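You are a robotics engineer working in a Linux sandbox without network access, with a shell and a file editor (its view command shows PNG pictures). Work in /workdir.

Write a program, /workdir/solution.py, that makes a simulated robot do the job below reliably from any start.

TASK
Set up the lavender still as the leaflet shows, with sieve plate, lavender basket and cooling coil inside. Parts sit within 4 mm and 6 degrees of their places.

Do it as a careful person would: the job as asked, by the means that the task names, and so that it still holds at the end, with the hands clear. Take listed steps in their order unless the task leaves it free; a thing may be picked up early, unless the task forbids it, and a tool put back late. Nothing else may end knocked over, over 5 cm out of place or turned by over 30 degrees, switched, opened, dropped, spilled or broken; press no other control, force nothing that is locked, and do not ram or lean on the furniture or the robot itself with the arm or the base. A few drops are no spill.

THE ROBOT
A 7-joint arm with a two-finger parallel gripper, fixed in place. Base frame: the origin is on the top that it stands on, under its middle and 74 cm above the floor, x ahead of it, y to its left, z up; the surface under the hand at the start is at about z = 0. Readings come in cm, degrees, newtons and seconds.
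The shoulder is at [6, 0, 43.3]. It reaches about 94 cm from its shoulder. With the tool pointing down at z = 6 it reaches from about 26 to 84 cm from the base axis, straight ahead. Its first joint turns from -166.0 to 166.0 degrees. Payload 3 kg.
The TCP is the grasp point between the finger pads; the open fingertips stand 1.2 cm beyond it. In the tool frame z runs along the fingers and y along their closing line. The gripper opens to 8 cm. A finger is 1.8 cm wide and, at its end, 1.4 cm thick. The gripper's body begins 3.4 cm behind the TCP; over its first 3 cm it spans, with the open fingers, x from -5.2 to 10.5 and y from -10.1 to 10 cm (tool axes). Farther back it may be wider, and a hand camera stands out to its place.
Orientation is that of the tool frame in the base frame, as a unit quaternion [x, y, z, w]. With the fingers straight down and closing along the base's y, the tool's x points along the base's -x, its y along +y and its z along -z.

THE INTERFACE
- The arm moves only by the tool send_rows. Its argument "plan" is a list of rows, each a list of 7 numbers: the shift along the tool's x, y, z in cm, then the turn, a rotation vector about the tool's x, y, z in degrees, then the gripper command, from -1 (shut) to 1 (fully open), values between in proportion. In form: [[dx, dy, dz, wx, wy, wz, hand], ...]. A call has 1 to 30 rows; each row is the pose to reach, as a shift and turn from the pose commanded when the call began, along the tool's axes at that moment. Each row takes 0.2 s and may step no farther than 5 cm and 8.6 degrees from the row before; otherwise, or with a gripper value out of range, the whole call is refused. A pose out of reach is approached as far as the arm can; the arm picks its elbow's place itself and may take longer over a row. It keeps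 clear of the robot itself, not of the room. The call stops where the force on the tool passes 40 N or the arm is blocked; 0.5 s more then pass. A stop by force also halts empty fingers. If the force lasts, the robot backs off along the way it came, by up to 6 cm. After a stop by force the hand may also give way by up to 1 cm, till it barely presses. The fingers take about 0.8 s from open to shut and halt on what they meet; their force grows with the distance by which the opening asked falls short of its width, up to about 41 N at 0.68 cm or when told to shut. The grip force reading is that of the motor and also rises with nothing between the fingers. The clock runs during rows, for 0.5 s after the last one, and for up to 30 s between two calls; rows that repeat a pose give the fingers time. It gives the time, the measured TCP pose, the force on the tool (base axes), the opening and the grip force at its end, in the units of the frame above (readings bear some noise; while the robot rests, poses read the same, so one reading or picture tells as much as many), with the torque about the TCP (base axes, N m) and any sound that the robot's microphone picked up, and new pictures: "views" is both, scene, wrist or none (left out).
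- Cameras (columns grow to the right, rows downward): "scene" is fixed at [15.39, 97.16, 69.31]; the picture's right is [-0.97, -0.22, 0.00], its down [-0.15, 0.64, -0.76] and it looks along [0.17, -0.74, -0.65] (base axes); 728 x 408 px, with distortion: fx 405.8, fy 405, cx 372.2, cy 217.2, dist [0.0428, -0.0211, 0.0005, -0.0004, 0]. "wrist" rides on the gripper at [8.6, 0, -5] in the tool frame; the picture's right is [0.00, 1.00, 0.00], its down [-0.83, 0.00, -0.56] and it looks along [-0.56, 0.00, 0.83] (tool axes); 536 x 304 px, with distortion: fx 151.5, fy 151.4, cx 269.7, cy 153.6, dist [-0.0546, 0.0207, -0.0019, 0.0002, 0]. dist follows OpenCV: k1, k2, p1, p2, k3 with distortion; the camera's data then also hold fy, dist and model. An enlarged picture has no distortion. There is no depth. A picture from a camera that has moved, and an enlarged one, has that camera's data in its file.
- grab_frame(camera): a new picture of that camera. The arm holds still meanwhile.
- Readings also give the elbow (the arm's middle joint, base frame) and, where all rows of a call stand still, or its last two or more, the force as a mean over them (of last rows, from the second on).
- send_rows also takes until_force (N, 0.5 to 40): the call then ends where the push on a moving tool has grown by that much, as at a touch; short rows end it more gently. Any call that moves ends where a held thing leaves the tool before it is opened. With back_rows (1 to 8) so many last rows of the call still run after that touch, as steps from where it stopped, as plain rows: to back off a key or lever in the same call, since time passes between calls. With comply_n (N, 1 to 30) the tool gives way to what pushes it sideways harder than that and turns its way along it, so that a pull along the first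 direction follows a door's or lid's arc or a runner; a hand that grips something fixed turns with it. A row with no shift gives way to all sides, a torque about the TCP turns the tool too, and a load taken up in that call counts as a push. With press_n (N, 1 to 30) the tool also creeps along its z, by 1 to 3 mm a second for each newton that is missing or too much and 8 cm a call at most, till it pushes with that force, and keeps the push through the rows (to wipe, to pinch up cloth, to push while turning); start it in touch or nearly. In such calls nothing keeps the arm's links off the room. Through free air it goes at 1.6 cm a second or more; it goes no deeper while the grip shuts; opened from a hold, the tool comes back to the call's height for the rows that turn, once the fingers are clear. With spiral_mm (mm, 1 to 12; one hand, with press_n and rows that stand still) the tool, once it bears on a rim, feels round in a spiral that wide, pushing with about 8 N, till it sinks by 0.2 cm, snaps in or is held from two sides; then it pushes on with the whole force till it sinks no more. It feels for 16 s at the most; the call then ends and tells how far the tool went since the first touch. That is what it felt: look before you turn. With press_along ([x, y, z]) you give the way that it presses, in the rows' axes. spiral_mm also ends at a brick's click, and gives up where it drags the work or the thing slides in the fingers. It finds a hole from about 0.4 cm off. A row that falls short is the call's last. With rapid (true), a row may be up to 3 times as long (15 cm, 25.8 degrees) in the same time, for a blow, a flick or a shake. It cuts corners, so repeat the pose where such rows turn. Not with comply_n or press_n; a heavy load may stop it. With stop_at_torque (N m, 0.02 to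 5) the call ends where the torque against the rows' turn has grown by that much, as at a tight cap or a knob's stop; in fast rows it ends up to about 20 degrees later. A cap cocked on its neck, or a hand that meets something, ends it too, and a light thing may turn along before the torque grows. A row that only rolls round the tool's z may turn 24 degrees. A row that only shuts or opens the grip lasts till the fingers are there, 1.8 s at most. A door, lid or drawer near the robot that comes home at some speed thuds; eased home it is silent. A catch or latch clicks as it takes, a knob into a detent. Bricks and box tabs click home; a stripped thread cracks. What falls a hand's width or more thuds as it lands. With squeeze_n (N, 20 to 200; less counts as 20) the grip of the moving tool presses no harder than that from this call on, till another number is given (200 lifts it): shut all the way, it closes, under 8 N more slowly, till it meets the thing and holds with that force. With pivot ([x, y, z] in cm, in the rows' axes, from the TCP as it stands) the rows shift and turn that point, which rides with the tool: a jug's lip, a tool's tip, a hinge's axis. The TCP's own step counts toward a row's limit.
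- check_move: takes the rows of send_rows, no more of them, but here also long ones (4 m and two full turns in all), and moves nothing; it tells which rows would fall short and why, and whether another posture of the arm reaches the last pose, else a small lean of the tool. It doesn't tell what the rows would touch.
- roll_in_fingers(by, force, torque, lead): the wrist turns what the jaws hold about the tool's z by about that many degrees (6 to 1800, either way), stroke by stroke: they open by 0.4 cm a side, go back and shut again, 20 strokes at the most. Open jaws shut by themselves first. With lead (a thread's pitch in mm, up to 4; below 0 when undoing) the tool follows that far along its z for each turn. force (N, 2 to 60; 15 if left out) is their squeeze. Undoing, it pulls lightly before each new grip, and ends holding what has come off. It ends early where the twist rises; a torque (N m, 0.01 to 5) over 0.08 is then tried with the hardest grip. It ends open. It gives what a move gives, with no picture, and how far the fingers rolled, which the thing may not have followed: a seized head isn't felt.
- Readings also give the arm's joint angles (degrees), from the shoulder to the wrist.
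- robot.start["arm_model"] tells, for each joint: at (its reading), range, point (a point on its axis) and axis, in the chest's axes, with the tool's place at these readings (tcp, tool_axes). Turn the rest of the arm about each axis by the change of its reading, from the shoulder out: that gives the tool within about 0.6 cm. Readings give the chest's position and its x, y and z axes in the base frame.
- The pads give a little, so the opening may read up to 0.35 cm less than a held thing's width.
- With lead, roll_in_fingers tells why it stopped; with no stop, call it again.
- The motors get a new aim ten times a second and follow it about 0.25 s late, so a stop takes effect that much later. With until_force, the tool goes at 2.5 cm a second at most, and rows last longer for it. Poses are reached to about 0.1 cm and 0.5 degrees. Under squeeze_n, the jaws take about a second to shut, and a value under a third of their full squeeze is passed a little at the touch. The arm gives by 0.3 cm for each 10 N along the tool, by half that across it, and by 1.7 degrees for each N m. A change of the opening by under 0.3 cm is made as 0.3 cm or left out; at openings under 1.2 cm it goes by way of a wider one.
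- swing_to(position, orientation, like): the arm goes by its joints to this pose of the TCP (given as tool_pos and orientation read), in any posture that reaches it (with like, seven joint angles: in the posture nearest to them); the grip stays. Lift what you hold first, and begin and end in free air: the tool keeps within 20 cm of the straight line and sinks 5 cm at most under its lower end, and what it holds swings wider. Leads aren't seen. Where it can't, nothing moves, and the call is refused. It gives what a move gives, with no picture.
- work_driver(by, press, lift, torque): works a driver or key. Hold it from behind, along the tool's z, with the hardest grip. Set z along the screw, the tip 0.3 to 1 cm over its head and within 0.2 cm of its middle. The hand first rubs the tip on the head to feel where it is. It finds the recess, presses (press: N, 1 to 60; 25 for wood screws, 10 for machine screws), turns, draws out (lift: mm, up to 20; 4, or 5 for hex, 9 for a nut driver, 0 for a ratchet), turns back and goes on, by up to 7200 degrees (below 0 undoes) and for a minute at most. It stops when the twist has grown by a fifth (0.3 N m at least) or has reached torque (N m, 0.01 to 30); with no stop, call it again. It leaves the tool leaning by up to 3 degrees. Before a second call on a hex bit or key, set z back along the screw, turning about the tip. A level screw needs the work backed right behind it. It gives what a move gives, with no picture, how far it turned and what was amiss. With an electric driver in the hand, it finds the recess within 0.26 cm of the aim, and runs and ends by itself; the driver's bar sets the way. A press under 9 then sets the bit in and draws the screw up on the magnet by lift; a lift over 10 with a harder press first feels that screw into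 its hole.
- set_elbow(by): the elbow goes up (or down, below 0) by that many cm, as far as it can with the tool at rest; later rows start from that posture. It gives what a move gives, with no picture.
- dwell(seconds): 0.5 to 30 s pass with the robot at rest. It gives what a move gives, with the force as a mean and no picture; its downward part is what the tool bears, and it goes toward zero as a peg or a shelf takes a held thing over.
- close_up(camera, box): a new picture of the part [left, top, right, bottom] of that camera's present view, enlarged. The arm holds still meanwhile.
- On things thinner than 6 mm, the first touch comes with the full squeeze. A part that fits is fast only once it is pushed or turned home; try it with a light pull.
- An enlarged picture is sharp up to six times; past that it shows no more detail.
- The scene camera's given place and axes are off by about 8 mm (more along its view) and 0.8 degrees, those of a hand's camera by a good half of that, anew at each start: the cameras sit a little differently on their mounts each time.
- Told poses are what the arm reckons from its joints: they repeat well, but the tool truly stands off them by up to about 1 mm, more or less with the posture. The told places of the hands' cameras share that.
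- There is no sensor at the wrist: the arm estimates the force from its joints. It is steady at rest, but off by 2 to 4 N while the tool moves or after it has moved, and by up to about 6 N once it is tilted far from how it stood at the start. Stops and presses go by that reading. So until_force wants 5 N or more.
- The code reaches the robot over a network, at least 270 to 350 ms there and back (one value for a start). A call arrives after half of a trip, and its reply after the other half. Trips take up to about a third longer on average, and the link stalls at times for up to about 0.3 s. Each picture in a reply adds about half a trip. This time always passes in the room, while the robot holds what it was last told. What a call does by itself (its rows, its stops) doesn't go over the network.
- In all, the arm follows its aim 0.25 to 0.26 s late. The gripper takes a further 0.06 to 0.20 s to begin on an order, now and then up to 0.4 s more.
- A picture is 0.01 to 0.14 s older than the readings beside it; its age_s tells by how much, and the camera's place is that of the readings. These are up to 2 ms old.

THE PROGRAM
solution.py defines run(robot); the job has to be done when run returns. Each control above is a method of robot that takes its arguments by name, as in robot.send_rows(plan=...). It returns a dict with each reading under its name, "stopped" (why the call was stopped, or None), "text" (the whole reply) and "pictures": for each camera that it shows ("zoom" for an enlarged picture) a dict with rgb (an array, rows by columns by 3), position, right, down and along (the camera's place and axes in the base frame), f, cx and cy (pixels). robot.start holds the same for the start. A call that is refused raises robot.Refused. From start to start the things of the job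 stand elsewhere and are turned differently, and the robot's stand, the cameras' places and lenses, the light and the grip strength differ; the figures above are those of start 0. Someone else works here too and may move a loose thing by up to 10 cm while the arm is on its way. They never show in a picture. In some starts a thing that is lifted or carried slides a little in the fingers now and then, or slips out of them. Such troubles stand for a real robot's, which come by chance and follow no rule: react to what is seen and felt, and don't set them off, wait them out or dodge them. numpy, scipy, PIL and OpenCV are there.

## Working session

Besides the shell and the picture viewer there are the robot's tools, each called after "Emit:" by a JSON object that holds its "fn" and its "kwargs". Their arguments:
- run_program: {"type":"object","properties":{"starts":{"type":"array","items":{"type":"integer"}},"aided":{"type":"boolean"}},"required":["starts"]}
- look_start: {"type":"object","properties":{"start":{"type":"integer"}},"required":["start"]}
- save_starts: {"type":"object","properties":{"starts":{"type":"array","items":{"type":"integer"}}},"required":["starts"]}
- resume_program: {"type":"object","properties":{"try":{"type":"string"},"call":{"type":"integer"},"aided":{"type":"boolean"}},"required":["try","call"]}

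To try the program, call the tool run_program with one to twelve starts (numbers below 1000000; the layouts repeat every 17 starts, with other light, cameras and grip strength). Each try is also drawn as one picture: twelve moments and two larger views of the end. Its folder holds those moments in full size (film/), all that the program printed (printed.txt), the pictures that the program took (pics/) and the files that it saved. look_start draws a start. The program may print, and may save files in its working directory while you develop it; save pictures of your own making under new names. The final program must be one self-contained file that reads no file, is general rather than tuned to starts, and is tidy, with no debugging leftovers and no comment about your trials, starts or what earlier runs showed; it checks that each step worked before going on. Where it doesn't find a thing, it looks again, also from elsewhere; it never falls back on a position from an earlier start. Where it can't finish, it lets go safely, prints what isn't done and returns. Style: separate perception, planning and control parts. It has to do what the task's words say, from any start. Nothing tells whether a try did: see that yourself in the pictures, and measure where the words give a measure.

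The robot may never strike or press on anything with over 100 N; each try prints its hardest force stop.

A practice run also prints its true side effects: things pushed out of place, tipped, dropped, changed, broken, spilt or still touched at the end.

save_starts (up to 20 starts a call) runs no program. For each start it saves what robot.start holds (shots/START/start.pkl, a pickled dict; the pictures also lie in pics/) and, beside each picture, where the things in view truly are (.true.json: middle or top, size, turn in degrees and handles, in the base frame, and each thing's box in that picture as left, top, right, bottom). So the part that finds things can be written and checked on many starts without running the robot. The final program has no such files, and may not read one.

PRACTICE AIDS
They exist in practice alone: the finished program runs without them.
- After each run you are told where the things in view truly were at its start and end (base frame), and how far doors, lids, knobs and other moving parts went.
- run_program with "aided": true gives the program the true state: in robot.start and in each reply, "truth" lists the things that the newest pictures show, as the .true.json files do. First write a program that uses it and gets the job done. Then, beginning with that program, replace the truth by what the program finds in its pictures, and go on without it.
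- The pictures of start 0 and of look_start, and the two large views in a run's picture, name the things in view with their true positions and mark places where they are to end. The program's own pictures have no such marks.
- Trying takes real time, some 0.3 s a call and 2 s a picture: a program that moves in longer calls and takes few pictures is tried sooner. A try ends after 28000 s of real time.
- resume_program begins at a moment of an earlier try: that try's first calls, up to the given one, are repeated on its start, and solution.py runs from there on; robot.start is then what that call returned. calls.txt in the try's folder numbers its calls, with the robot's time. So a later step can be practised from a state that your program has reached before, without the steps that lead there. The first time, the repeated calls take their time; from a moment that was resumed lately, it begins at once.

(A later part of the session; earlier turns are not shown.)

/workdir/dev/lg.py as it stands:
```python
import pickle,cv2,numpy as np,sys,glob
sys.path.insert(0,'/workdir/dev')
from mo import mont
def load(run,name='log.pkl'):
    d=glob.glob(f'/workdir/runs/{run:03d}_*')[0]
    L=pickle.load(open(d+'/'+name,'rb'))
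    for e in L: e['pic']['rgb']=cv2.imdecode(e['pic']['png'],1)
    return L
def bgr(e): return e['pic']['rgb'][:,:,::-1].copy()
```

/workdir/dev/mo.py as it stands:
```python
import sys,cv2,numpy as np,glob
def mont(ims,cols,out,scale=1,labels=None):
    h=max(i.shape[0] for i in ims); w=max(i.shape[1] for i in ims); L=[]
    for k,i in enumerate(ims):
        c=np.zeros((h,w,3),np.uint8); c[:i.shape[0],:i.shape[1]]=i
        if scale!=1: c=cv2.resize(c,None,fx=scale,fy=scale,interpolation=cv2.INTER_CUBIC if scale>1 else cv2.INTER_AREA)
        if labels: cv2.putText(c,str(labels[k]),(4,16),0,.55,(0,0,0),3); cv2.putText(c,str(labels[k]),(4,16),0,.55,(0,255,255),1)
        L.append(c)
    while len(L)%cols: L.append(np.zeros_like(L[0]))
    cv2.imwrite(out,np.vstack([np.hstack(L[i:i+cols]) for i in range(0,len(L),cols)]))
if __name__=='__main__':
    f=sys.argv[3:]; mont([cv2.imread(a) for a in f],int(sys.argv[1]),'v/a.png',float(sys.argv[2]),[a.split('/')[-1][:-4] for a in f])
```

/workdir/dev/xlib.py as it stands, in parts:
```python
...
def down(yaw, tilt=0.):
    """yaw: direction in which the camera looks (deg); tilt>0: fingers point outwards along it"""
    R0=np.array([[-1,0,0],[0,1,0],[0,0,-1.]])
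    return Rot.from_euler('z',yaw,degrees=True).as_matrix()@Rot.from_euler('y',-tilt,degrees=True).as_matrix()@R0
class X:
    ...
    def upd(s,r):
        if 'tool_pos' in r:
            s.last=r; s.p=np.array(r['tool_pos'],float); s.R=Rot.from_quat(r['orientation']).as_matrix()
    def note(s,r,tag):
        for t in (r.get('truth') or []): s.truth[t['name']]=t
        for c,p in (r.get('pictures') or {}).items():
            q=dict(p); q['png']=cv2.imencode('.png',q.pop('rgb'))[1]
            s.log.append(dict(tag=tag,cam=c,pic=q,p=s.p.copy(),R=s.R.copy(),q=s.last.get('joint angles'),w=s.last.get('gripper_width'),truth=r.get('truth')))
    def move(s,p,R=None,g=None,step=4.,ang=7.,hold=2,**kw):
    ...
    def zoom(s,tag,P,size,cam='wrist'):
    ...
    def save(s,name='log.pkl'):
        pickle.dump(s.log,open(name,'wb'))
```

View /workdir/v/a0.png

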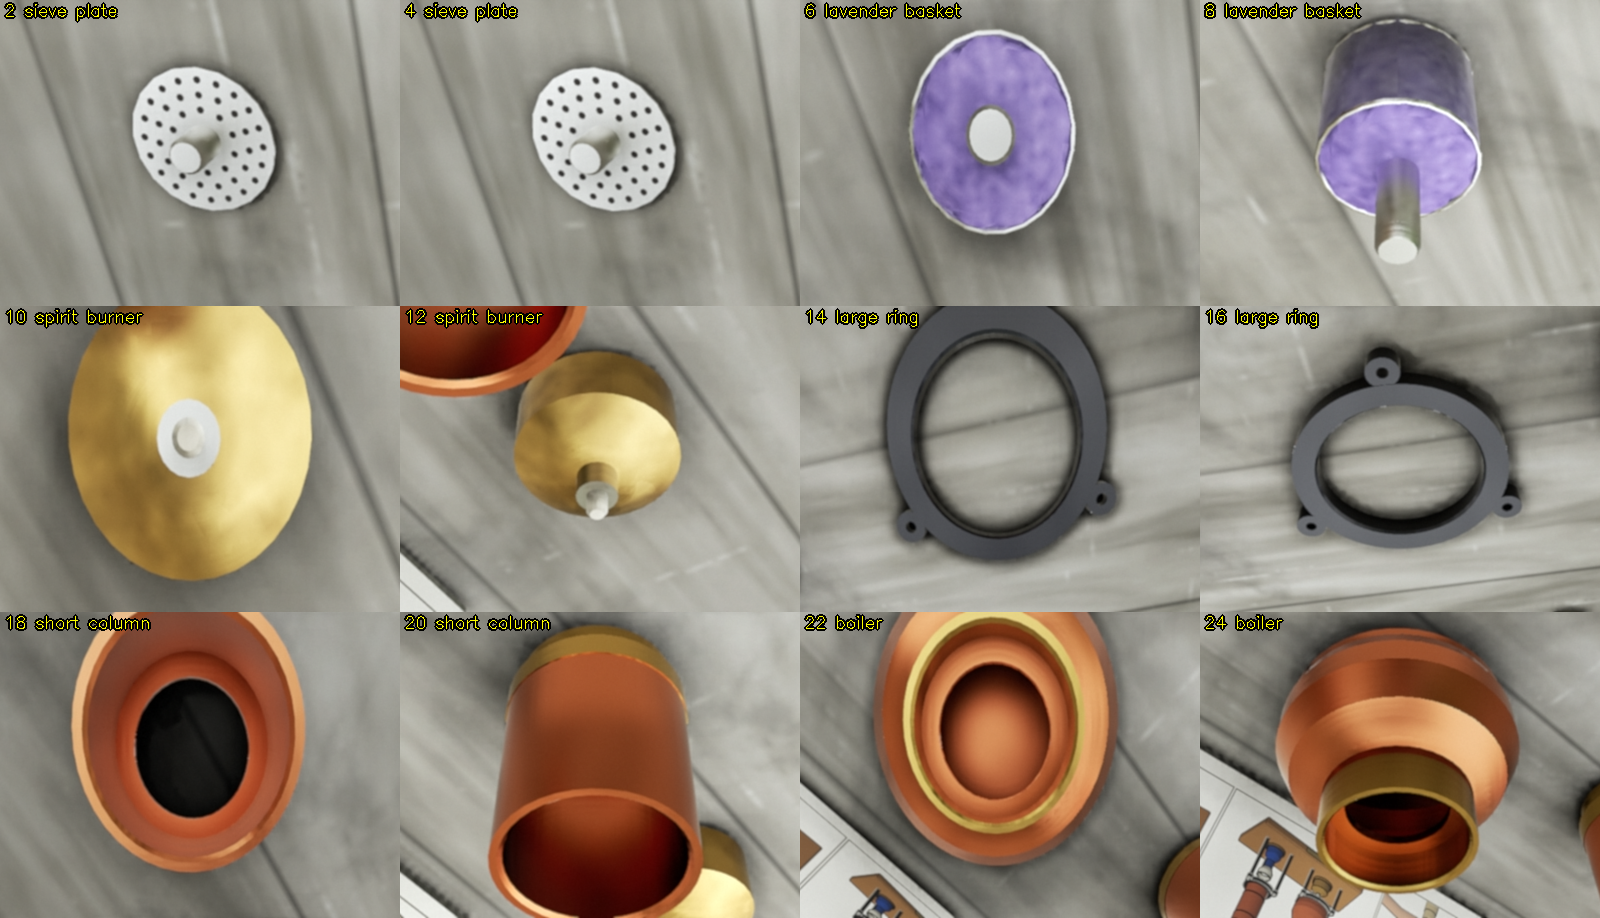

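View /workdir/v/a1.png

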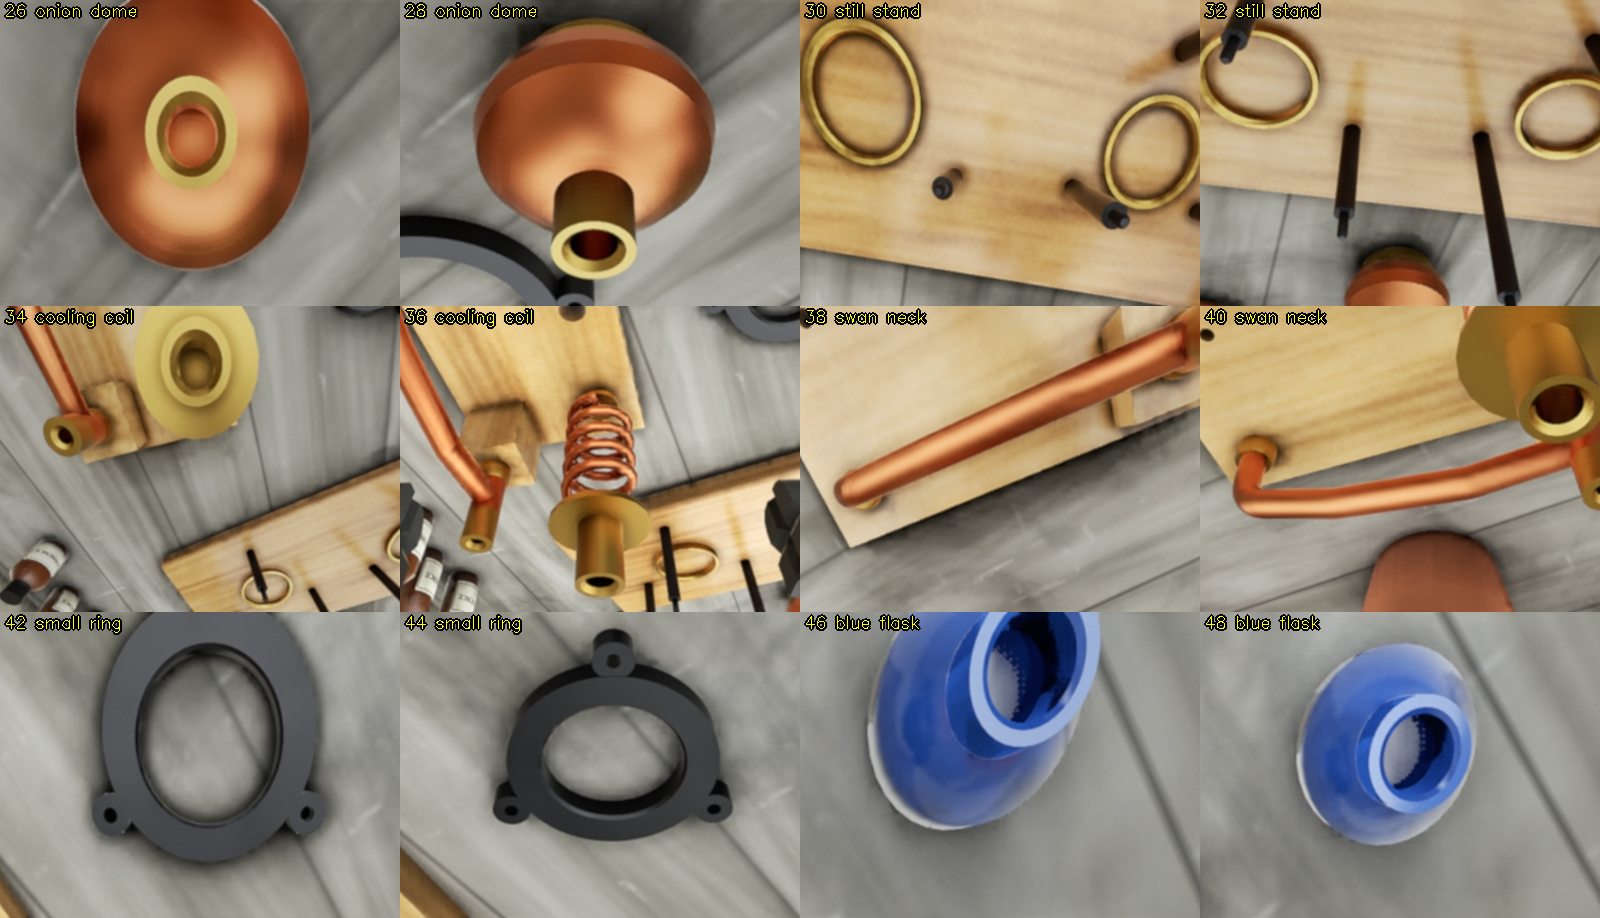

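View /workdir/v/a2.png

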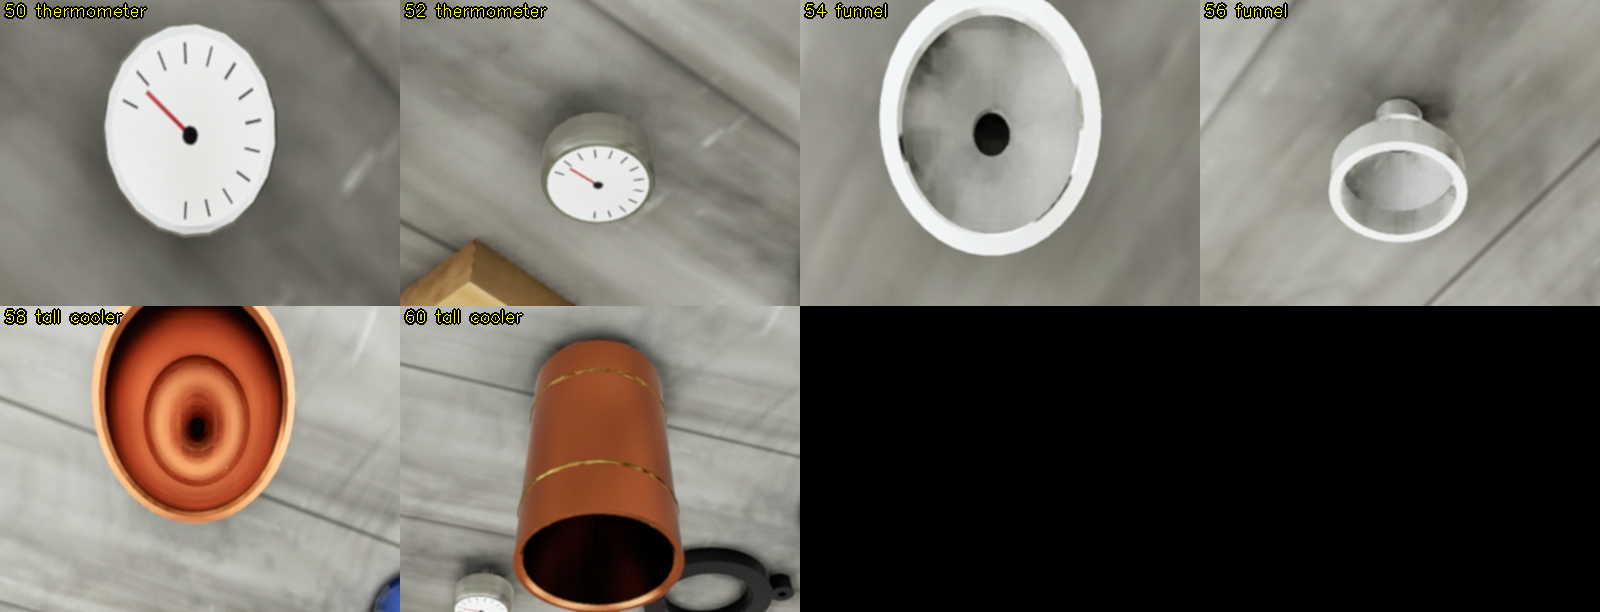

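```bash
cd /workdir; mkdir -p src; cat > src/a_math.py <<'E'
# ======================================================================
# Frames and small helpers (cm, degrees, newtons)
# ======================================================================

UP = np.array([0.0, 0.0, 1.0])


def unit(v):
    v = np.asarray(v, float)
    return v / np.maximum(np.linalg.norm(v, axis=-1, keepdims=True), 1e-12)


def wrap(angle, period=360.0):
    return (angle + period / 2) % period - period / 2


def heading(v):
    return math.degrees(math.atan2(v[1], v[0]))


def level(angle):
    """The horizontal unit vector with this heading."""
    a = math.radians(angle)
    return np.array([math.cos(a), math.sin(a), 0.0])


def frame(position=(0, 0, 0), rotation=None):
    T = np.eye(4)
    T[:3, 3] = position
    if rotation is not None:
        T[:3, :3] = rotation
    return T


def rotation_of(vector):
    """Rotation matrix of a rotation vector in degrees."""
    return cv2.Rodrigues(np.radians(np.asarray(vector, float)))[0]


def vector_of(rotation):
    return Rotation.from_matrix(rotation).as_rotvec(degrees=True)


def turn(x=0.0, y=0.0, z=0.0):
    return frame(rotation=rotation_of((x, y, z)))


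def shift(x=0.0, y=0.0, z=0.0):
    return frame((x, y, z))


def inverse(T):
    return frame(-T[:3, :3].T @ T[:3, 3], T[:3, :3].T)


def apply(T, points):
    return np.asarray(points) @ T[:3, :3].T + T[:3, 3]


def moved(T, offset):
    return frame(T[:3, 3] + offset, T[:3, :3])


def swing(a, b):
    """The smallest rotation that takes direction a to direction b."""
    a, b = unit(a), unit(b)
    axis = np.cross(a, b)
    if np.linalg.norm(axis) < 1e-9:
        axis = np.cross(a, np.eye(3)[np.argmin(np.abs(a))])
    return rotation_of(unit(axis) * angle_between(a, b))


def angle_between(a, b):
    return math.degrees(math.atan2(np.linalg.norm(np.cross(a, b)), np.dot(a, b)))


def gap(A, B):
    """Distance and angle between two poses."""
    cosine = (np.trace(A[:3, :3].T @ B[:3, :3]) - 1) / 2
    return np.linalg.norm(A[:3, 3] - B[:3, 3]), math.degrees(math.acos(np.clip(cosine, -1, 1)))


def between(A, B, share):
    vector = vector_of(A[:3, :3].T @ B[:3, :3])
    return frame(A[:3, 3] + share * (B[:3, 3] - A[:3, 3]), A[:3, :3] @ rotation_of(share * vector))


def tool_down(position, yaw=0.0, tilt=0.0):
    """A tool pose whose camera faces `yaw`; a positive tilt swings the fingers that way."""
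    return frame(position) @ turn(z=yaw) @ turn(y=180.0 - tilt)


E
cat > src/b_kin.py <<'E'
# ======================================================================
# The arm's kinematics
# ======================================================================

class Kinematics:
    """Forward and inverse kinematics of the seven joints, in the angles that the robot reads out."""

    UPPER_ARM, ELBOW_OFFSET, FOREARM, WRIST_OFFSET, WRIST_TO_TCP = 31.6, 8.25, 38.4, 8.8, 20.7

    def __init__(self, start):
        model = start["arm_model"]
        self.shoulder = np.array(model["point"][0]) + np.array(start["chest position"])
        self.low, self.high = np.array(model["range"], float).T

    def frames(self, joints):
        """The frames after each joint and the tool's frame: [..., 8, 4, 4]."""
        joints = np.radians(np.asarray(joints, float))
        steps = (((0, 0, 0), 2, 1), ((0, 0, 0), 1, 1), ((0, 0, self.UPPER_ARM), 2, 1),
                 ((self.ELBOW_OFFSET, 0, 0), 1, 1), ((-self.ELBOW_OFFSET, 0, self.FOREARM), 2, 1),
                 ((0, 0, 0), 1, 1), ((-self.WRIST_OFFSET, 0, 0), 2, 1))
        T = frame(self.shoulder)
        result = []
        for k, (offset, axis, _) in enumerate(steps):
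            link = np.broadcast_to(frame(offset), joints.shape[:-1] + (4, 4)).copy()
            i, j = (axis + 1) % 3, (axis + 2) % 3
            link[..., i, i] = link[..., j, j] = np.cos(joints[..., k])
            link[..., j, i] = np.sin(joints[..., k])
            link[..., i, j] = -link[..., j, i]
            T = T @ link
            result.append(T)
        result.append(T @ shift(z=self.WRIST_TO_TCP))
        return np.stack(result, axis=-3)

    def tool(self, joints):
        return self.frames(joints)[..., 7, :, :]

    def postures(self, T, step=3.0):
        """All postures that reach the tool pose T, sampled along the last joint."""
        q7 = np.radians(np.arange(self.low[6], self.high[6], step))
        x, y, z, tcp = T[:3].T
        x6 = np.outer(np.cos(q7), x) - np.outer(np.sin(q7), y)
        y6 = np.cross(z, x6)
        wrist = tcp - self.WRIST_TO_TCP * z + self.WRIST_OFFSET * x6 - self.shoulder
        span = np.linalg.norm(wrist, axis=1)
        a, upper, fore = self.ELBOW_OFFSET, self.UPPER_ARM, self.FOREARM
        l1, l2 = math.hypot(a, upper), math.hypot(a, fore)
        with np.errstate(invalid="ignore"):
            q4 = np.arccos((span ** 2 - l1 ** 2 - l2 ** 2) / (2 * l1 * l2)) + math.atan2(a, upper) + math.atan2(a, fore)
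            along = fore + upper * np.cos(q4) + a * np.sin(q4)
            across = -a - upper * np.sin(q4) + a * np.cos(q4)
            wz, wx = wrist @ z, np.sum(wrist * x6, axis=1)
            spread = np.arccos(along / np.hypot(wz, wx))
        found = []
        for side in (1, -1):
            q6 = np.arctan2(-wx, wz) + side * spread
            z5 = np.outer(np.cos(q6), z) - np.sin(q6)[:, None] * x6
            x4 = (wrist - along[:, None] * z5) / across[:, None]
            y4 = np.cross(z5, x4)
            q5 = np.arctan2(-np.sum(y6 * x4, axis=1), np.sum(y6 * y4, axis=1))
            z3 = np.cos(q4)[:, None] * z5 - np.sin(q4)[:, None] * x4
            for lean in (1, -1):
                q1 = np.arctan2(lean * z3[:, 1], lean * z3[:, 0])
                q2 = lean * np.arccos(np.clip(z3[:, 2], -1, 1))
                y2 = np.stack([-np.sin(q1), np.cos(q1), 0 * q1], axis=1)
                q3 = np.arctan2(-np.sum(y4 * np.cross(y2, z3), axis=1), np.sum(y4 * y2, axis=1))
                found.append(np.stack([q1, q2, q3, q4, q5, q6, q7], axis=1))
        q = np.degrees(np.concatenate(found))
        q[:, 5] = wrap(q[:, 5] - 73) + 73
        return q[self.margin(q) >= 0]

    def margin(self, joints):
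        """How far the joint nearest to one of its ends is from it."""
        return np.minimum(joints - self.low, self.high - joints).min(axis=-1)


E
cat > dev/head.py <<'E'
import math
import numpy as np
import cv2
from scipy.spatial.transform import Rotation
E
cat dev/head.py src/a_math.py src/b_kin.py > dev/kk.py
python3 - <<'E'
import sys,pickle,time; sys.path.insert(0,'dev')
from kk import *
np.set_printoptions(precision=2,suppress=True,linewidth=150)
for s in range(0,17,2):
    st=pickle.load(open(f'shots/{s}/start.pkl','rb'))
    K=Kinematics(st); q=np.array(st['arm_model']['at']); F=K.frames(q)
    T=frame(st['tool_pos'],Rotation.from_quat(st['orientation']).as_matrix())
    pic=st['pictures']['wrist']; C=frame(pic['position'],np.array([pic['right'],pic['down'],pic['along']]).T)
    M=inverse(T)@C
    print(s,F[7,:3,3]-T[:3,3],'%.2f'%gap(F[7],T)[1],F[3,:3,3]-st['elbow'],M[:3,3],vector_of(M[:3,:3]),pic['cx'],pic['cy'],pic['dist'])
t=time.time(); Q=K.postures(T); print(time.time()-t,len(Q),np.abs(K.tool(Q)-T).max()); print(q,Q[np.argmin(np.abs(Q-q).sum(1))]); print(Q[::8])
E
```

```text
0 [-0.    0.   -0.03] 0.08 [ 0.03 -0.03  0.03] [ 8.72 -0.08 -5.13] [-26.85 -26.89  87.02] 269.7 153.6 [-0.05  0.02 -0.    0.    0.  ]
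2 [-0.    0.    0.01] 0.01 [-0.04 -0.03 -0.01] [ 8.61 -0.13 -5.15] [-26.67 -26.86  87.08] 269.7 153.6 [-0.05  0.02 -0.    0.    0.  ]
4 [-0.01  0.02 -0.  ] 0.05 [-0.04 -0.03 -0.04] [ 8.54 -0.03 -5.16] [-26.81 -26.77  87.08] 269.7 153.6 [-0.05  0.02 -0.    0.    0.  ]
6 [ 0.01 -0.01  0.  ] 0.07 [-0.04 -0.    0.05] [ 8.68  0.04 -5.12] [-26.68 -26.74  87.01] 269.7 153.6 [-0.05  0.02 -0.    0.    0.  ]
8 [-0.01 -0.02  0.01] 0.06 [-0.05  0.03 -0.02] [ 8.63  0.08 -5.13] [-26.87 -26.77  87.18] 269.7 153.6 [-0.05  0.02 -0.    0.    0.  ]
10 [-0.02 -0.01 -0.01] 0.01 [-0.05 -0.04 -0.02] [ 8.61  0.11 -5.12] [-26.82 -26.77  87.1 ] 269.7 153.6 [-0.05  0.02 -0.    0.    0.  ]
12 [-0.04  0.02 -0.01] 0.11 [-0.04  0.03  0.01] [ 8.64 -0.12 -5.12] [-26.68 -26.84  87.02] 269.7 153.6 [-0.05  0.02 -0.    0.    0.  ]
14 [-0.03  0.04  0.01] 0.03 [ 0.02  0.07 -0.02] [ 8.73  0.04 -5.13] [-26.81 -26.83  87.09] 269.7 153.6 [-0.05  0.02 -0.    0.    0.  ]
16 [ 0.01  0.01 -0.01] 0.08 [ 0.04  0.   -0.06] [ 8.71 -0.   -5.14] [-26.87 -26.8   86.97] 269.7 153.6 [-0.05  0.02 -0.    0.    0.  ]
0.0005280971527099609 59 3.907985046680551e-14
[-61.23 -15.51  -0.22 158.4   -0.15  37.07 -61.36] [-63.26 -15.55   1.95 158.43   0.78  37.02 -62.  ]
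[[  38.87   82.2  -101.58  151.23   76.17   88.56 -113.  ]
 [  60.85   29.71 -117.61  156.19   38.06   45.3   -89.  ]
 [ 133.78   16.12  163.63  158.34   -7.51   37.3   -56.  ]
 [-138.15  -69.17   78.14  151.97   69.83   76.97 -110.  ]
 [-115.37  -26.82   58.34  156.64   33.9    43.39  -86.  ]
 [ -63.26  -15.55    1.95  158.43    0.78   37.02  -62.  ]
 [  -9.18  -25.74  -56.52  156.8   -32.34   42.75  -38.  ]
 [  14.3   -65.22  -77.81  152.23  -67.76   73.62  -14.  ]]
```

```bash
cd /workdir; cat > dev/xlib2.py <<'E'
def best_q(K,T,near=None):
    Q=K.postures(T,2.)
    if not len(Q): return None
    F=K.frames(Q)
    c=np.abs(Q[:,2])*.5+np.abs(Q[:,4])*.1+np.maximum(0,15-K.margin(Q))*10
    if near is not None: c+=np.abs(Q-near).sum(1)*.05
    return Q[np.argmin(c)]
def xswing(x,p,R):
    K=Kinematics(x.r.start); q0=np.array(x.last['joint angles']); q=best_q(K,frame(p,R),q0)
    t0=x.last['clock']
    if q is None: print('no posture',p); return None
    try: r=x.r.swing_to(position=[float(v) for v in p],orientation=[float(v) for v in Rot.from_matrix(R).as_quat()],like=[float(v) for v in q])
    except x.r.Refused as e:
        print('refused',e,p,q0,q.round()); return x.move(p,R)
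    x.upd(r); x.pc,x.Rc=np.array(p,float),R.copy()
    print('swing',q0.round(),'->',q.round(),'got',r['joint angles'],'err',(x.p-p).round(2),'%.2f'%gap(frame(p,R),frame(x.p,x.R))[1],'t=%.1f'%(r['clock']-t0),r['stopped'])
    return r
def grip(x,g,n=1,**kw):
    x.g=g; r=x.r.send_rows(plan=[[0,0,0,0,0,0,g]]*n,views='none',**kw); x.upd(r); return r
def wid(w): return w/4-1
E
cat > dev/e3.py <<'E'
def run(robot):
    x=X(robot); np.set_printoptions(precision=2,suppress=True,linewidth=150)
    x.move(x.p+[0,0,10])
    T=dict(x.truth); S=robot.start['pictures']['scene']['position']
    G={'spirit burner':(1.7,5),'boiler':(7.2,6.4),'sieve plate':(1.9,1.2),'short column':(6.2,5.8),'lavender basket':(6.4,1.2),'onion dome':(6.5,2.2),
       'large ring':(1.35,1.4),'small ring':(1.35,1.4),'funnel':(3.2,4),'tall cooler':(8.8,5.8),'cooling coil':(13.3,2.2),'thermometer':(2.2,3.4),'swan neck':(7.6,1.3)}
    for n,(gz,w) in G.items():
        t=T[n]; c=np.array(t['centre']); az=heading(c-[6,0,0]); yaw=az; p=np.array([c[0],c[1],gz])
        if n in('short column','boiler','spirit burner'): yaw=0
        if n=='boiler': yaw=0
        if n=='tall cooler': yaw=-90
        if 'ring' in n:
            a=t['yaw']+(0 if n=='large ring' else 0); yaw=az
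            p+=level(az+90)*(4.25 if n=='large ring' else 3.1)
        if n=='swan neck': yaw=t['yaw']
        if n=='cooling coil': yaw=t['yaw']+90
        R=down(yaw)
        xswing(x,[p[0],p[1],32],R)
        x.move(p+[0,0,3],R,g=min(1,wid(w+2.5))); x.move(p,R,step=1,until_force=10)
        r=grip(x,-1,squeeze_n=30); print(n,r['gripper_width'],r['grip_force'],r['force'],r['text'].split('\n')[-1])
        x.move(p+[0,0,2],step=1); x.move([p[0],p[1],34]); r=robot.dwell(seconds=.5); print('  held',r['gripper_width'],r['mean force'] if 'mean force' in r else r['force'],r['wrist_torque'])
        r=robot.close_up(camera='wrist',box=[90,100,450,304]); x.note(r,n)
        P=np.array([20,52,42.]); d=S-P; el=math.degrees(math.atan2(d[2],np.hypot(d[0],d[1])))
        for tl in (el+4,el+50):
            Rp=down(heading(d),tl)
            if n=='swan neck': Rp=Rp@rotation_of((0,0,90))
            xswing(x,P,Rp)
            mid=x.p+x.R@R.T@(c-p)
            x.zoom(n,mid,max(t['size'])*1.15 if n!='swan neck' else 13,'scene')
        xswing(x,[p[0],p[1],34],R)
        x.move(p+[0,0,2]); x.move(p+[0,0,.02],step=.5); r=grip(x,min(1,wid(w+2))); x.move(p+[0,0,3],step=1); x.move([p[0],p[1],32])
    x.save()
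E
cat dev/head.py src/a_math.py src/b_kin.py dev/xlib.py dev/xlib2.py dev/e3.py > solution.py
```

```text
(no output)
```

Emit:
{"fn": "run_program", "kwargs": {"starts": [10], "aided": true}}

```text
start 10: the program ran to its end; ended at 523 s after 244 calls; force stops 6, the hardest at 116 N; side effects: none; picture: runs/006_start10/film.png
truly, at the start (base frame, cm): still stand middle [35.0, 7.9, 6.7], turned -174.0 degrees; spirit burner middle [42.2, 58.5, 2.3], turned -177.0 degrees; large ring middle [27.7, 37.3, 0.5], turned -93.0 degrees; boiler middle [43.2, 35.6, 3.9], turned -72.0 degrees; sieve plate middle [11.1, 29.9, 1.2], turned 82.0 degrees; short column middle [39.7, 49.0, 3.8], turned 30.0 degrees; lavender basket middle [24.0, 52.4, 3.6], turned 125.0 degrees; onion dome middle [30.6, 24.6, 3.5], turned -117.0 degrees; blue flask middle [20.1, -12.5, 2.6], turned -66.0 degrees; funnel middle [33.0, -39.4, 1.8], turned -149.0 degrees; small ring middle [30.0, -17.0, 0.5], turned -95.0 degrees; tall cooler middle [15.3, -28.4, 5.0], turned -75.0 degrees; cooling coil middle [42.8, -13.4, 7.0], turned -97.0 degrees; swan neck middle [48.9, -21.2, 5.7], turned -97.0 degrees; thermometer middle [31.4, -30.4, 1.4], turned 70.0 degrees; leaflet middle [60.9, 43.0, 13.3], turned -90.0 degrees
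truly, at the end (base frame, cm): still stand middle [35.0, 7.9, 6.7], turned -174.0 degrees; spirit burner middle [42.4, 58.8, 2.3], turned -175.0 degrees; large ring middle [28.6, 37.1, 0.5], turned -90.0 degrees; boiler middle [43.0, 35.6, 3.9], turned -72.0 degrees; sieve plate middle [11.1, 29.9, 1.2], turned 82.0 degrees; short column middle [39.8, 49.0, 3.8], turned 30.0 degrees; onion dome middle [30.6, 24.6, 3.5], turned -117.0 degrees; blue flask middle [20.1, -12.5, 2.6], turned -66.0 degrees; funnel middle [33.0, -39.4, 1.8], turned -151.0 degrees; small ring middle [33.2, -12.1, 0.5], turned -34.0 degrees; tall cooler middle [15.3, -28.3, 5.0], turned -75.0 degrees; cooling coil middle [39.3, -13.5, 3.7], turned -97.0 degrees; swan neck middle [48.9, -21.2, 5.7], turned -97.0 degrees; thermometer middle [31.4, -30.4, 1.4], turned 71.0 degrees; lavender plant middle [63.7, -25.5, 15.9], turned -90.0 degrees; parts board middle [45.4, -20.8, 2.9], turned -97.0 degrees
.6, -7.2, 138.7, -0.9, 45.9, 71.4] err [-0.04 -0.04 -0.02] 0.18 t=5.1 None
STOP stopped in row 6: the force on the tool passed its limit at 116 N (the readings are from after the stop); the commanded pose is now the measured one [ 49.14 -21.3   19.35] [ 48.9 -21.2   9.6] clock: 515.0
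tool_pos: [49.14, -21.3, 19.35]
orientation: [0.748, 0.663, 0.002, 0.005]
force: [-0.1, -0.3, 1.4]
wrist_torque: [-0.06, 0.13, 0.04]
gripper_width: 0.0
grip_force: 0.0
joint angles: [-22.3, 14.8, -3.6, 141.4, 2.4, 23.2, 68.9]
elbow: [20.59, -6.59, 71.7]
joints allow a turn about the tool's z of: [90.0, -320.0]
chest position: [0.0, -0.01, 43.3]
chest axes: [[1.0, 0.0, 0.0], [0.0, 1.0, 0.0], [0.0, 0.0, 1.0]]
stops so far: 4, the hardest at 116 N
stopped in row 6: the force on the tool passed its limit at 116 N (the readings are from after the stop); the commanded pose is now the measured one
STOP stopped in row 7: the force on the tool passed its limit at 42 N (the readings are from after the stop); the commanded pose is now the measured one [ 49.58 -21.47  18.37] [ 48.9  -21.2    7.62] clock: 517.2
tool_pos: [49.58, -21.47, 18.37]
orientation: [0.744, 0.665, 0.029, 0.059]
force: [0.8, -1.2, -0.6]
wrist_torque: [0.13, 0.17, 0.11]
gripper_width: 0.0
grip_force: 0.0
joint angles: [-23.8, 16.3, -1.8, 144.6, 5.1, 11.6, 66.0]
elbow: [21.2, -6.99, 71.29]
joints allow a turn about the tool's z of: [90.0, -320.0]
chest position: [0.01, -0.01, 43.3]
chest axes: [[1.0, 0.0, 0.0], [0.0, 1.0, 0.0], [0.0, 0.0, 1.0]]
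stops so far: 5, the hardest at 116 N
stopped in row 7: the force on the tool passed its limit at 42 N (the readings are from after the stop); the commanded pose is now the measured one
STOP stopped in row 5: the force on the tool passed its limit at 45 N (the readings are from after the stop); the commanded pose is now the measured one [ 49.97 -21.69  17.55] [ 48.9 -21.2  10.6] clock: 520.4
tool_pos: [49.97, -21.69, 17.55]
orientation: [0.738, 0.665, 0.051, 0.106]
force: [0.3, -1.6, -0.3]
wrist_torque: [0.26, 0.15, -0.12]
gripper_width: 3.29
grip_force: 0.0
joint angles: [-26.8, 18.5, 1.6, 146.7, 7.5, 1.3, 63.2]
elbow: [22.0, -7.8, 70.68]
joints allow a turn about the tool's z of: [100.0, -330.0]
chest position: [0.01, -0.01, 43.3]
chest axes: [[1.0, 0.0, 0.0], [0.0, 1.0, 0.0], [0.0, 0.0, 1.0]]
stops so far: 6, the hardest at 116 N
stopped in row 5: the force on the tool passed its limit at 45 N (the readings are from after the stop); the commanded pose is now the measured one
```

```bash
cd /workdir; grep -E "^(swing|STOP|refused|  held|[a-z ]+ [0-9.]+ [0-9.]+ \[)" runs/006_start10/printed.txt | cut -c1-210 | grep -v ^swing; grep ^swing runs/006_start10/printed.txt | head -12
python3 - <<'E'
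import sys; sys.path.insert(0,'dev')
from lg import *
L=[(i,e) for i,e in enumerate(load(6)) if e['cam']=='zoom']
S=[(i,e) for i,e in L if e['pic']['rgb'].shape[1]>600]
for k in range(2):
    s=S[k*12:k*12+12+2*k]
    mont([bgr(e)[:,164:564] for i,e in s],4,f'v/a{k}.png',1,[f"{i} {e['tag']}" for i,e in s])
s=[(i,e) for i,e in L if e['pic']['rgb'].shape[1]<600]
mont([bgr(e) for i,e in s],4,f'v/a2.png',.75,[f"{i} {e['tag']}" for i,e in s])
E
```

```text
STOP stopped in row 2: the force on the tool changed by as much as was asked; the commanded pose now lies on the row's line, as far along as the tool got [42.22 58.6   4.02] [42.2 58.5  1.7] clock: 8.2
spirit burner 1.15 25.5 [0.4, -0.9, 4.7] chest axes: [[1.0, 0.0, 0.0001], [0.0, 1.0, 0.0001], [-0.0001, -0.0001, 1.0]]
  held 1.11 [0.16, -0.73, 0.03] [-0.02, 0.21, -0.09]
refused it found no way there; nothing moved [np.float64(42.2), np.float64(58.5), 34] [ 104.4   -3.6  -45.5  140.8  100.3   64.7 -138.9] [56. 29.  2. 91. -1. 60. 59.]
STOP stopped in row 4: the force on the tool passed its limit at 48 N (the readings are from after the stop); the commanded pose is now the measured one [42.38 58.87  4.23] [42.2  58.5   1.72] clock: 35.5
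boiler 5.81 24.2 [2.7, -0.8, -0.3] stops so far: 1, the hardest at 48 N
  held 5.81 [2.17, -0.04, -3.65] [0.17, 0.25, -0.08]
refused it found no way there; nothing moved [np.float64(43.2), np.float64(35.6), 34] [ 105.9   -3.7  -46.9  140.7  100.    64.6 -138.9] [ 76.   1. -32. 132.   1.  47.  43.]
STOP None [11.11 29.87  5.51] [11.1 29.9  4.9] clock: 89.2
STOP None [11.13 29.88  5.54] [11.1 29.9  1.9] clock: 90.2
sieve plate 0.0 25.2 [1.0, -1.2, -0.4] stops so far: 1, the hardest at 48 N
STOP None [11.13 29.88  5.53] [11.1 29.9  3.9] clock: 93.3
  held 0.0 [0.58, 1.31, -0.25] [-0.33, 0.12, -0.17]
refused it found no way there; nothing moved [np.float64(11.1), np.float64(29.9), 34] [ 104.4   -3.6  -45.5  140.8  100.6   64.7 -139.3] [ 13. -86.  66. 162.  65.  93. -51.]
STOP None [11.09 29.86  5.52] [11.1 29.9  3.9] clock: 112.2
STOP None [11.09 29.85  5.52] [11.1  29.9   1.92] clock: 113.3
STOP None [11.09 29.85  5.52] [11.1 29.9  4.9] clock: 115.8
short column 5.62 24.2 [0.0, -1.0, 1.7] stops so far: 1, the hardest at 48 N
  held 5.62 [1.74, -0.29, -1.94] [0.14, 0.18, -0.08]
refused it found no way there; nothing moved [np.float64(39.7), np.float64(49.0), 34] [ 102.5   -3.3  -43.7  140.7  100.6   65.  -139.3] [ 58.  14.  -2. 115.   1.  52.  55.]
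lavender basket 1.18 25.5 [1.3, 0.3, 0.6] stops so far: 1, the hardest at 48 N
  held 1.18 [0.71, 0.69, -0.72] [0.01, 0.17, -0.17]
onion dome 2.07 24.7 [1.0, -0.7, 1.1] stops so far: 1, the hardest at 48 N
  held 2.07 [1.99, 1.47, -0.92] [-0.03, 0.14, 0.0]
large ring 1.18 24.3 [0.5, 0.0, 1.5] stops so far: 1, the hardest at 48 N
  held 1.18 [1.01, -0.89, -2.82] [0.15, 0.38, 0.06]
small ring 1.41 24.1 [0.2, -1.4, 1.9] stops so far: 1, the hardest at 48 N
  held 1.37 [0.22, -0.76, -2.78] [0.04, 0.18, -0.18]
refused it found no way there; nothing moved [np.float64(31.79185375641905), np.float64(-14.470324108584869), 34] [ 104.3   -3.5  -45.4  140.7  100.4   64.9 -139.1] [-96. -87.  65. 163.  65.  94. -45.]
STOP None [27.17 11.44 36.99] [ 31.79 -14.47  34.  ] clock: 304.2
STOP None [28.03  7.   31.4 ] [ 31.79 -14.47   3.35] clock: 305.5
STOP None [ 31.28 -11.3    5.51] [ 31.79 -14.47   1.37] clock: 321.6
STOP None [ 31.46 -11.93   5.04] [ 31.79 -14.47   4.35] clock: 325.0
STOP None [ 31.49 -11.96   7.91] [ 31.79 -14.47  32.  ] clock: 326.1
funnel 3.92 27.4 [0.1, 0.3, 0.9] stops so far: 1, the hardest at 48 N
  held 3.92 [-0.08, -0.22, -0.53] [0.03, 0.13, -0.11]
tall cooler 5.77 24.3 [1.2, 0.9, 0.3] stops so far: 1, the hardest at 48 N
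  held 5.77 [0.63, -1.26, -2.45] [0.28, 0.35, 0.22]
refused it found no way there; nothing moved [20. 52. 42.] [-45.5 -44.1 -30.2 168.3 -25.5  54.4  37. ] [ 69.  -7.   1. 135.  45.  41. -87.]
STOP None [ 15.95 -18.82  35.01] [20. 52. 42.] clock: 393.1
refused it found no way there; nothing moved [20. 52. 42.] [-112.4  -98.7   57.2  173.6   53.    99.9   -0.9] [ -16.   -9.   73.  141.  105.   75. -137.]
STOP None [ 16.   -18.45  35.19] [20. 52. 42.] clock: 395.0
cooling coil 2.11 24.7 [0.5, -0.1, 2.2] stops so far: 1, the hardest at 48 N
  held 2.11 [0.19, -1.28, -2.22] [0.39, 0.15, 0.01]
thermometer 3.33 24.8 [-0.3, -1.2, 0.6] stops so far: 1, the hardest at 48 N
  held 3.33 [0.65, -0.9, -1.83] [0.14, 0.15, 0.1]
STOP stopped in row 5: the force on the tool passed its limit at 115 N (the readings are from after the stop); the commanded pose is now the measured one [ 48.93 -21.2   19.4 ] [ 48.9 -21.2  10.6] clock: 492.1
STOP stopped in row 2: the force on the tool changed by as much as was asked; the commanded pose now lies on the row's line, as far along as the tool got [ 49.04 -21.25  19.34] [ 48.9 -21.2   7.6] clock: 493.4
swan neck 0.0 23.1 [0.1, 0.2, 1.7] stops so far: 2, the hardest at 115 N
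STOP stopped in row 5: the force on the tool passed its limit at 50 N (the readings are from after the stop); the commanded pose is now the measured one [ 49.43 -21.4   18.3 ] [ 48.9 -21.2   9.6] clock: 497.3
  held 0.0 [0.44, -2.04, 0.88] [0.23, 0.12, -0.15]
STOP stopped in row 6: the force on the tool passed its limit at 116 N (the readings are from after the stop); the commanded pose is now the measured one [ 49.14 -21.3   19.35] [ 48.9 -21.2   9.6] clock: 515.0
STOP stopped in row 7: the force on the tool passed its limit at 42 N (the readings are from after the stop); the commanded pose is now the measured one [ 49.58 -21.47  18.37] [ 48.9  -21.2    7.62] clock: 517.
STOP stopped in row 5: the force on the tool passed its limit at 45 N (the readings are from after the stop); the commanded pose is now the measured one [ 49.97 -21.69  17.55] [ 48.9 -21.2  10.6] clock: 520.4
swing [ 36.  -3.   1. 130.   0.  53.  37.] -> [56. 31.  2. 92. -1. 58. 59.] got [56.3, 30.7, 2.3, 91.7, -1.5, 57.7, 59.2] err [ 0.01  0.05 -0.07] 0.11 t=2.1 None
swing [55. 29.  3. 92. -2. 59. 59.] -> [ 69.  -7.   1. 135.  45.  41. -87.] got [66.6, -7.5, 3.2, 134.9, 45.5, 40.7, -86.9] err [-0.03  0.06  0.04] 0.30 t=6.3 None
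swing [ 67.  -8.   3. 135.  46.  41. -87.] -> [ 110.   -4.  -51.  141.  100.   64. -139.] got [104.4, -3.6, -45.5, 140.8, 100.3, 64.7, -138.9] err [-0.03 -0.03 -0.04] 0.09 t=3.0 None
swing [100.  45. -55.  90.  39.  66.  37.] -> [ 57.   3. -13. 133.   1.  44.  43.] got [57.6, 3.2, -13.8, 132.5, 0.9, 44.4, 43.3] err [ 0.   -0.01  0.02] 0.32 t=2.3 None
swing [ 55.   1. -11. 132.   0.  47.  44.] -> [ 69.  -7.   1. 135.  45.  41. -87.] got [72.7, -7.6, -2.7, 135.1, 44.3, 40.1, -86.3] err [ 0.02 -0.01  0.02] 0.30 t=6.0 None
swing [ 73.  -8.  -3. 135.  44.  40. -86.] -> [ 110.   -4.  -51.  141.  100.   64. -139.] got [105.9, -3.7, -46.9, 140.7, 100.0, 64.6, -138.9] err [-0.01  0.    0.  ] 0.18 t=3.1 None
swing [ 60.   3. -16. 133.   1.  44.  43.] -> [147. -85. -69. 163. -69.  91.  51.] got [145.2, -81.1, -68.4, 163.7, -67.1, 87.4, 49.6] err [-0.02  0.   -0.04] 0.26 t=3.4 None
swing [ 97. -40. -20. 168. -16.  51.  12.] -> [ 69.  -7.   1. 135.  45.  41. -87.] got [69.1, -7.4, 0.7, 134.8, 44.8, 40.8, -86.8] err [-0.01  0.04  0.04] 0.22 t=5.2 None
swing [ 69.  -7.   1. 135.  45.  41. -87.] -> [ 110.   -4.  -51.  141.  100.   64. -139.] got [104.4, -3.6, -45.5, 140.8, 100.6, 64.7, -139.3] err [-0.02  0.01  0.01] 0.35 t=2.9 None
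swing [ 57. -39.  28. 169.  23.  48. -16.] -> [ 57.  15.  -2. 116.   1.  49.  55.] got [56.0, 15.1, -0.6, 115.9, 0.3, 48.9, 55.2] err [ 0.   -0.05 -0.04] 0.11 t=2.9 None
swing [ 55.  14.   1. 115.  -0.  52.  56.] -> [ 69.  -7.   1. 135.  45.  41. -87.] got [69.6, -7.6, 0.3, 135.1, 44.8, 40.2, -86.4] err [0.   0.01 0.01] 0.40 t=6.2 None
swing [ 70.  -8.   0. 135.  45.  40. -86.] -> [ 110.   -4.  -51.  141.  100.   64. -139.] got [102.5, -3.3, -43.7, 140.7, 100.6, 65.0, -139.3] err [ 0.05  0.01 -0.04] 0.22 t=3.0 None
```

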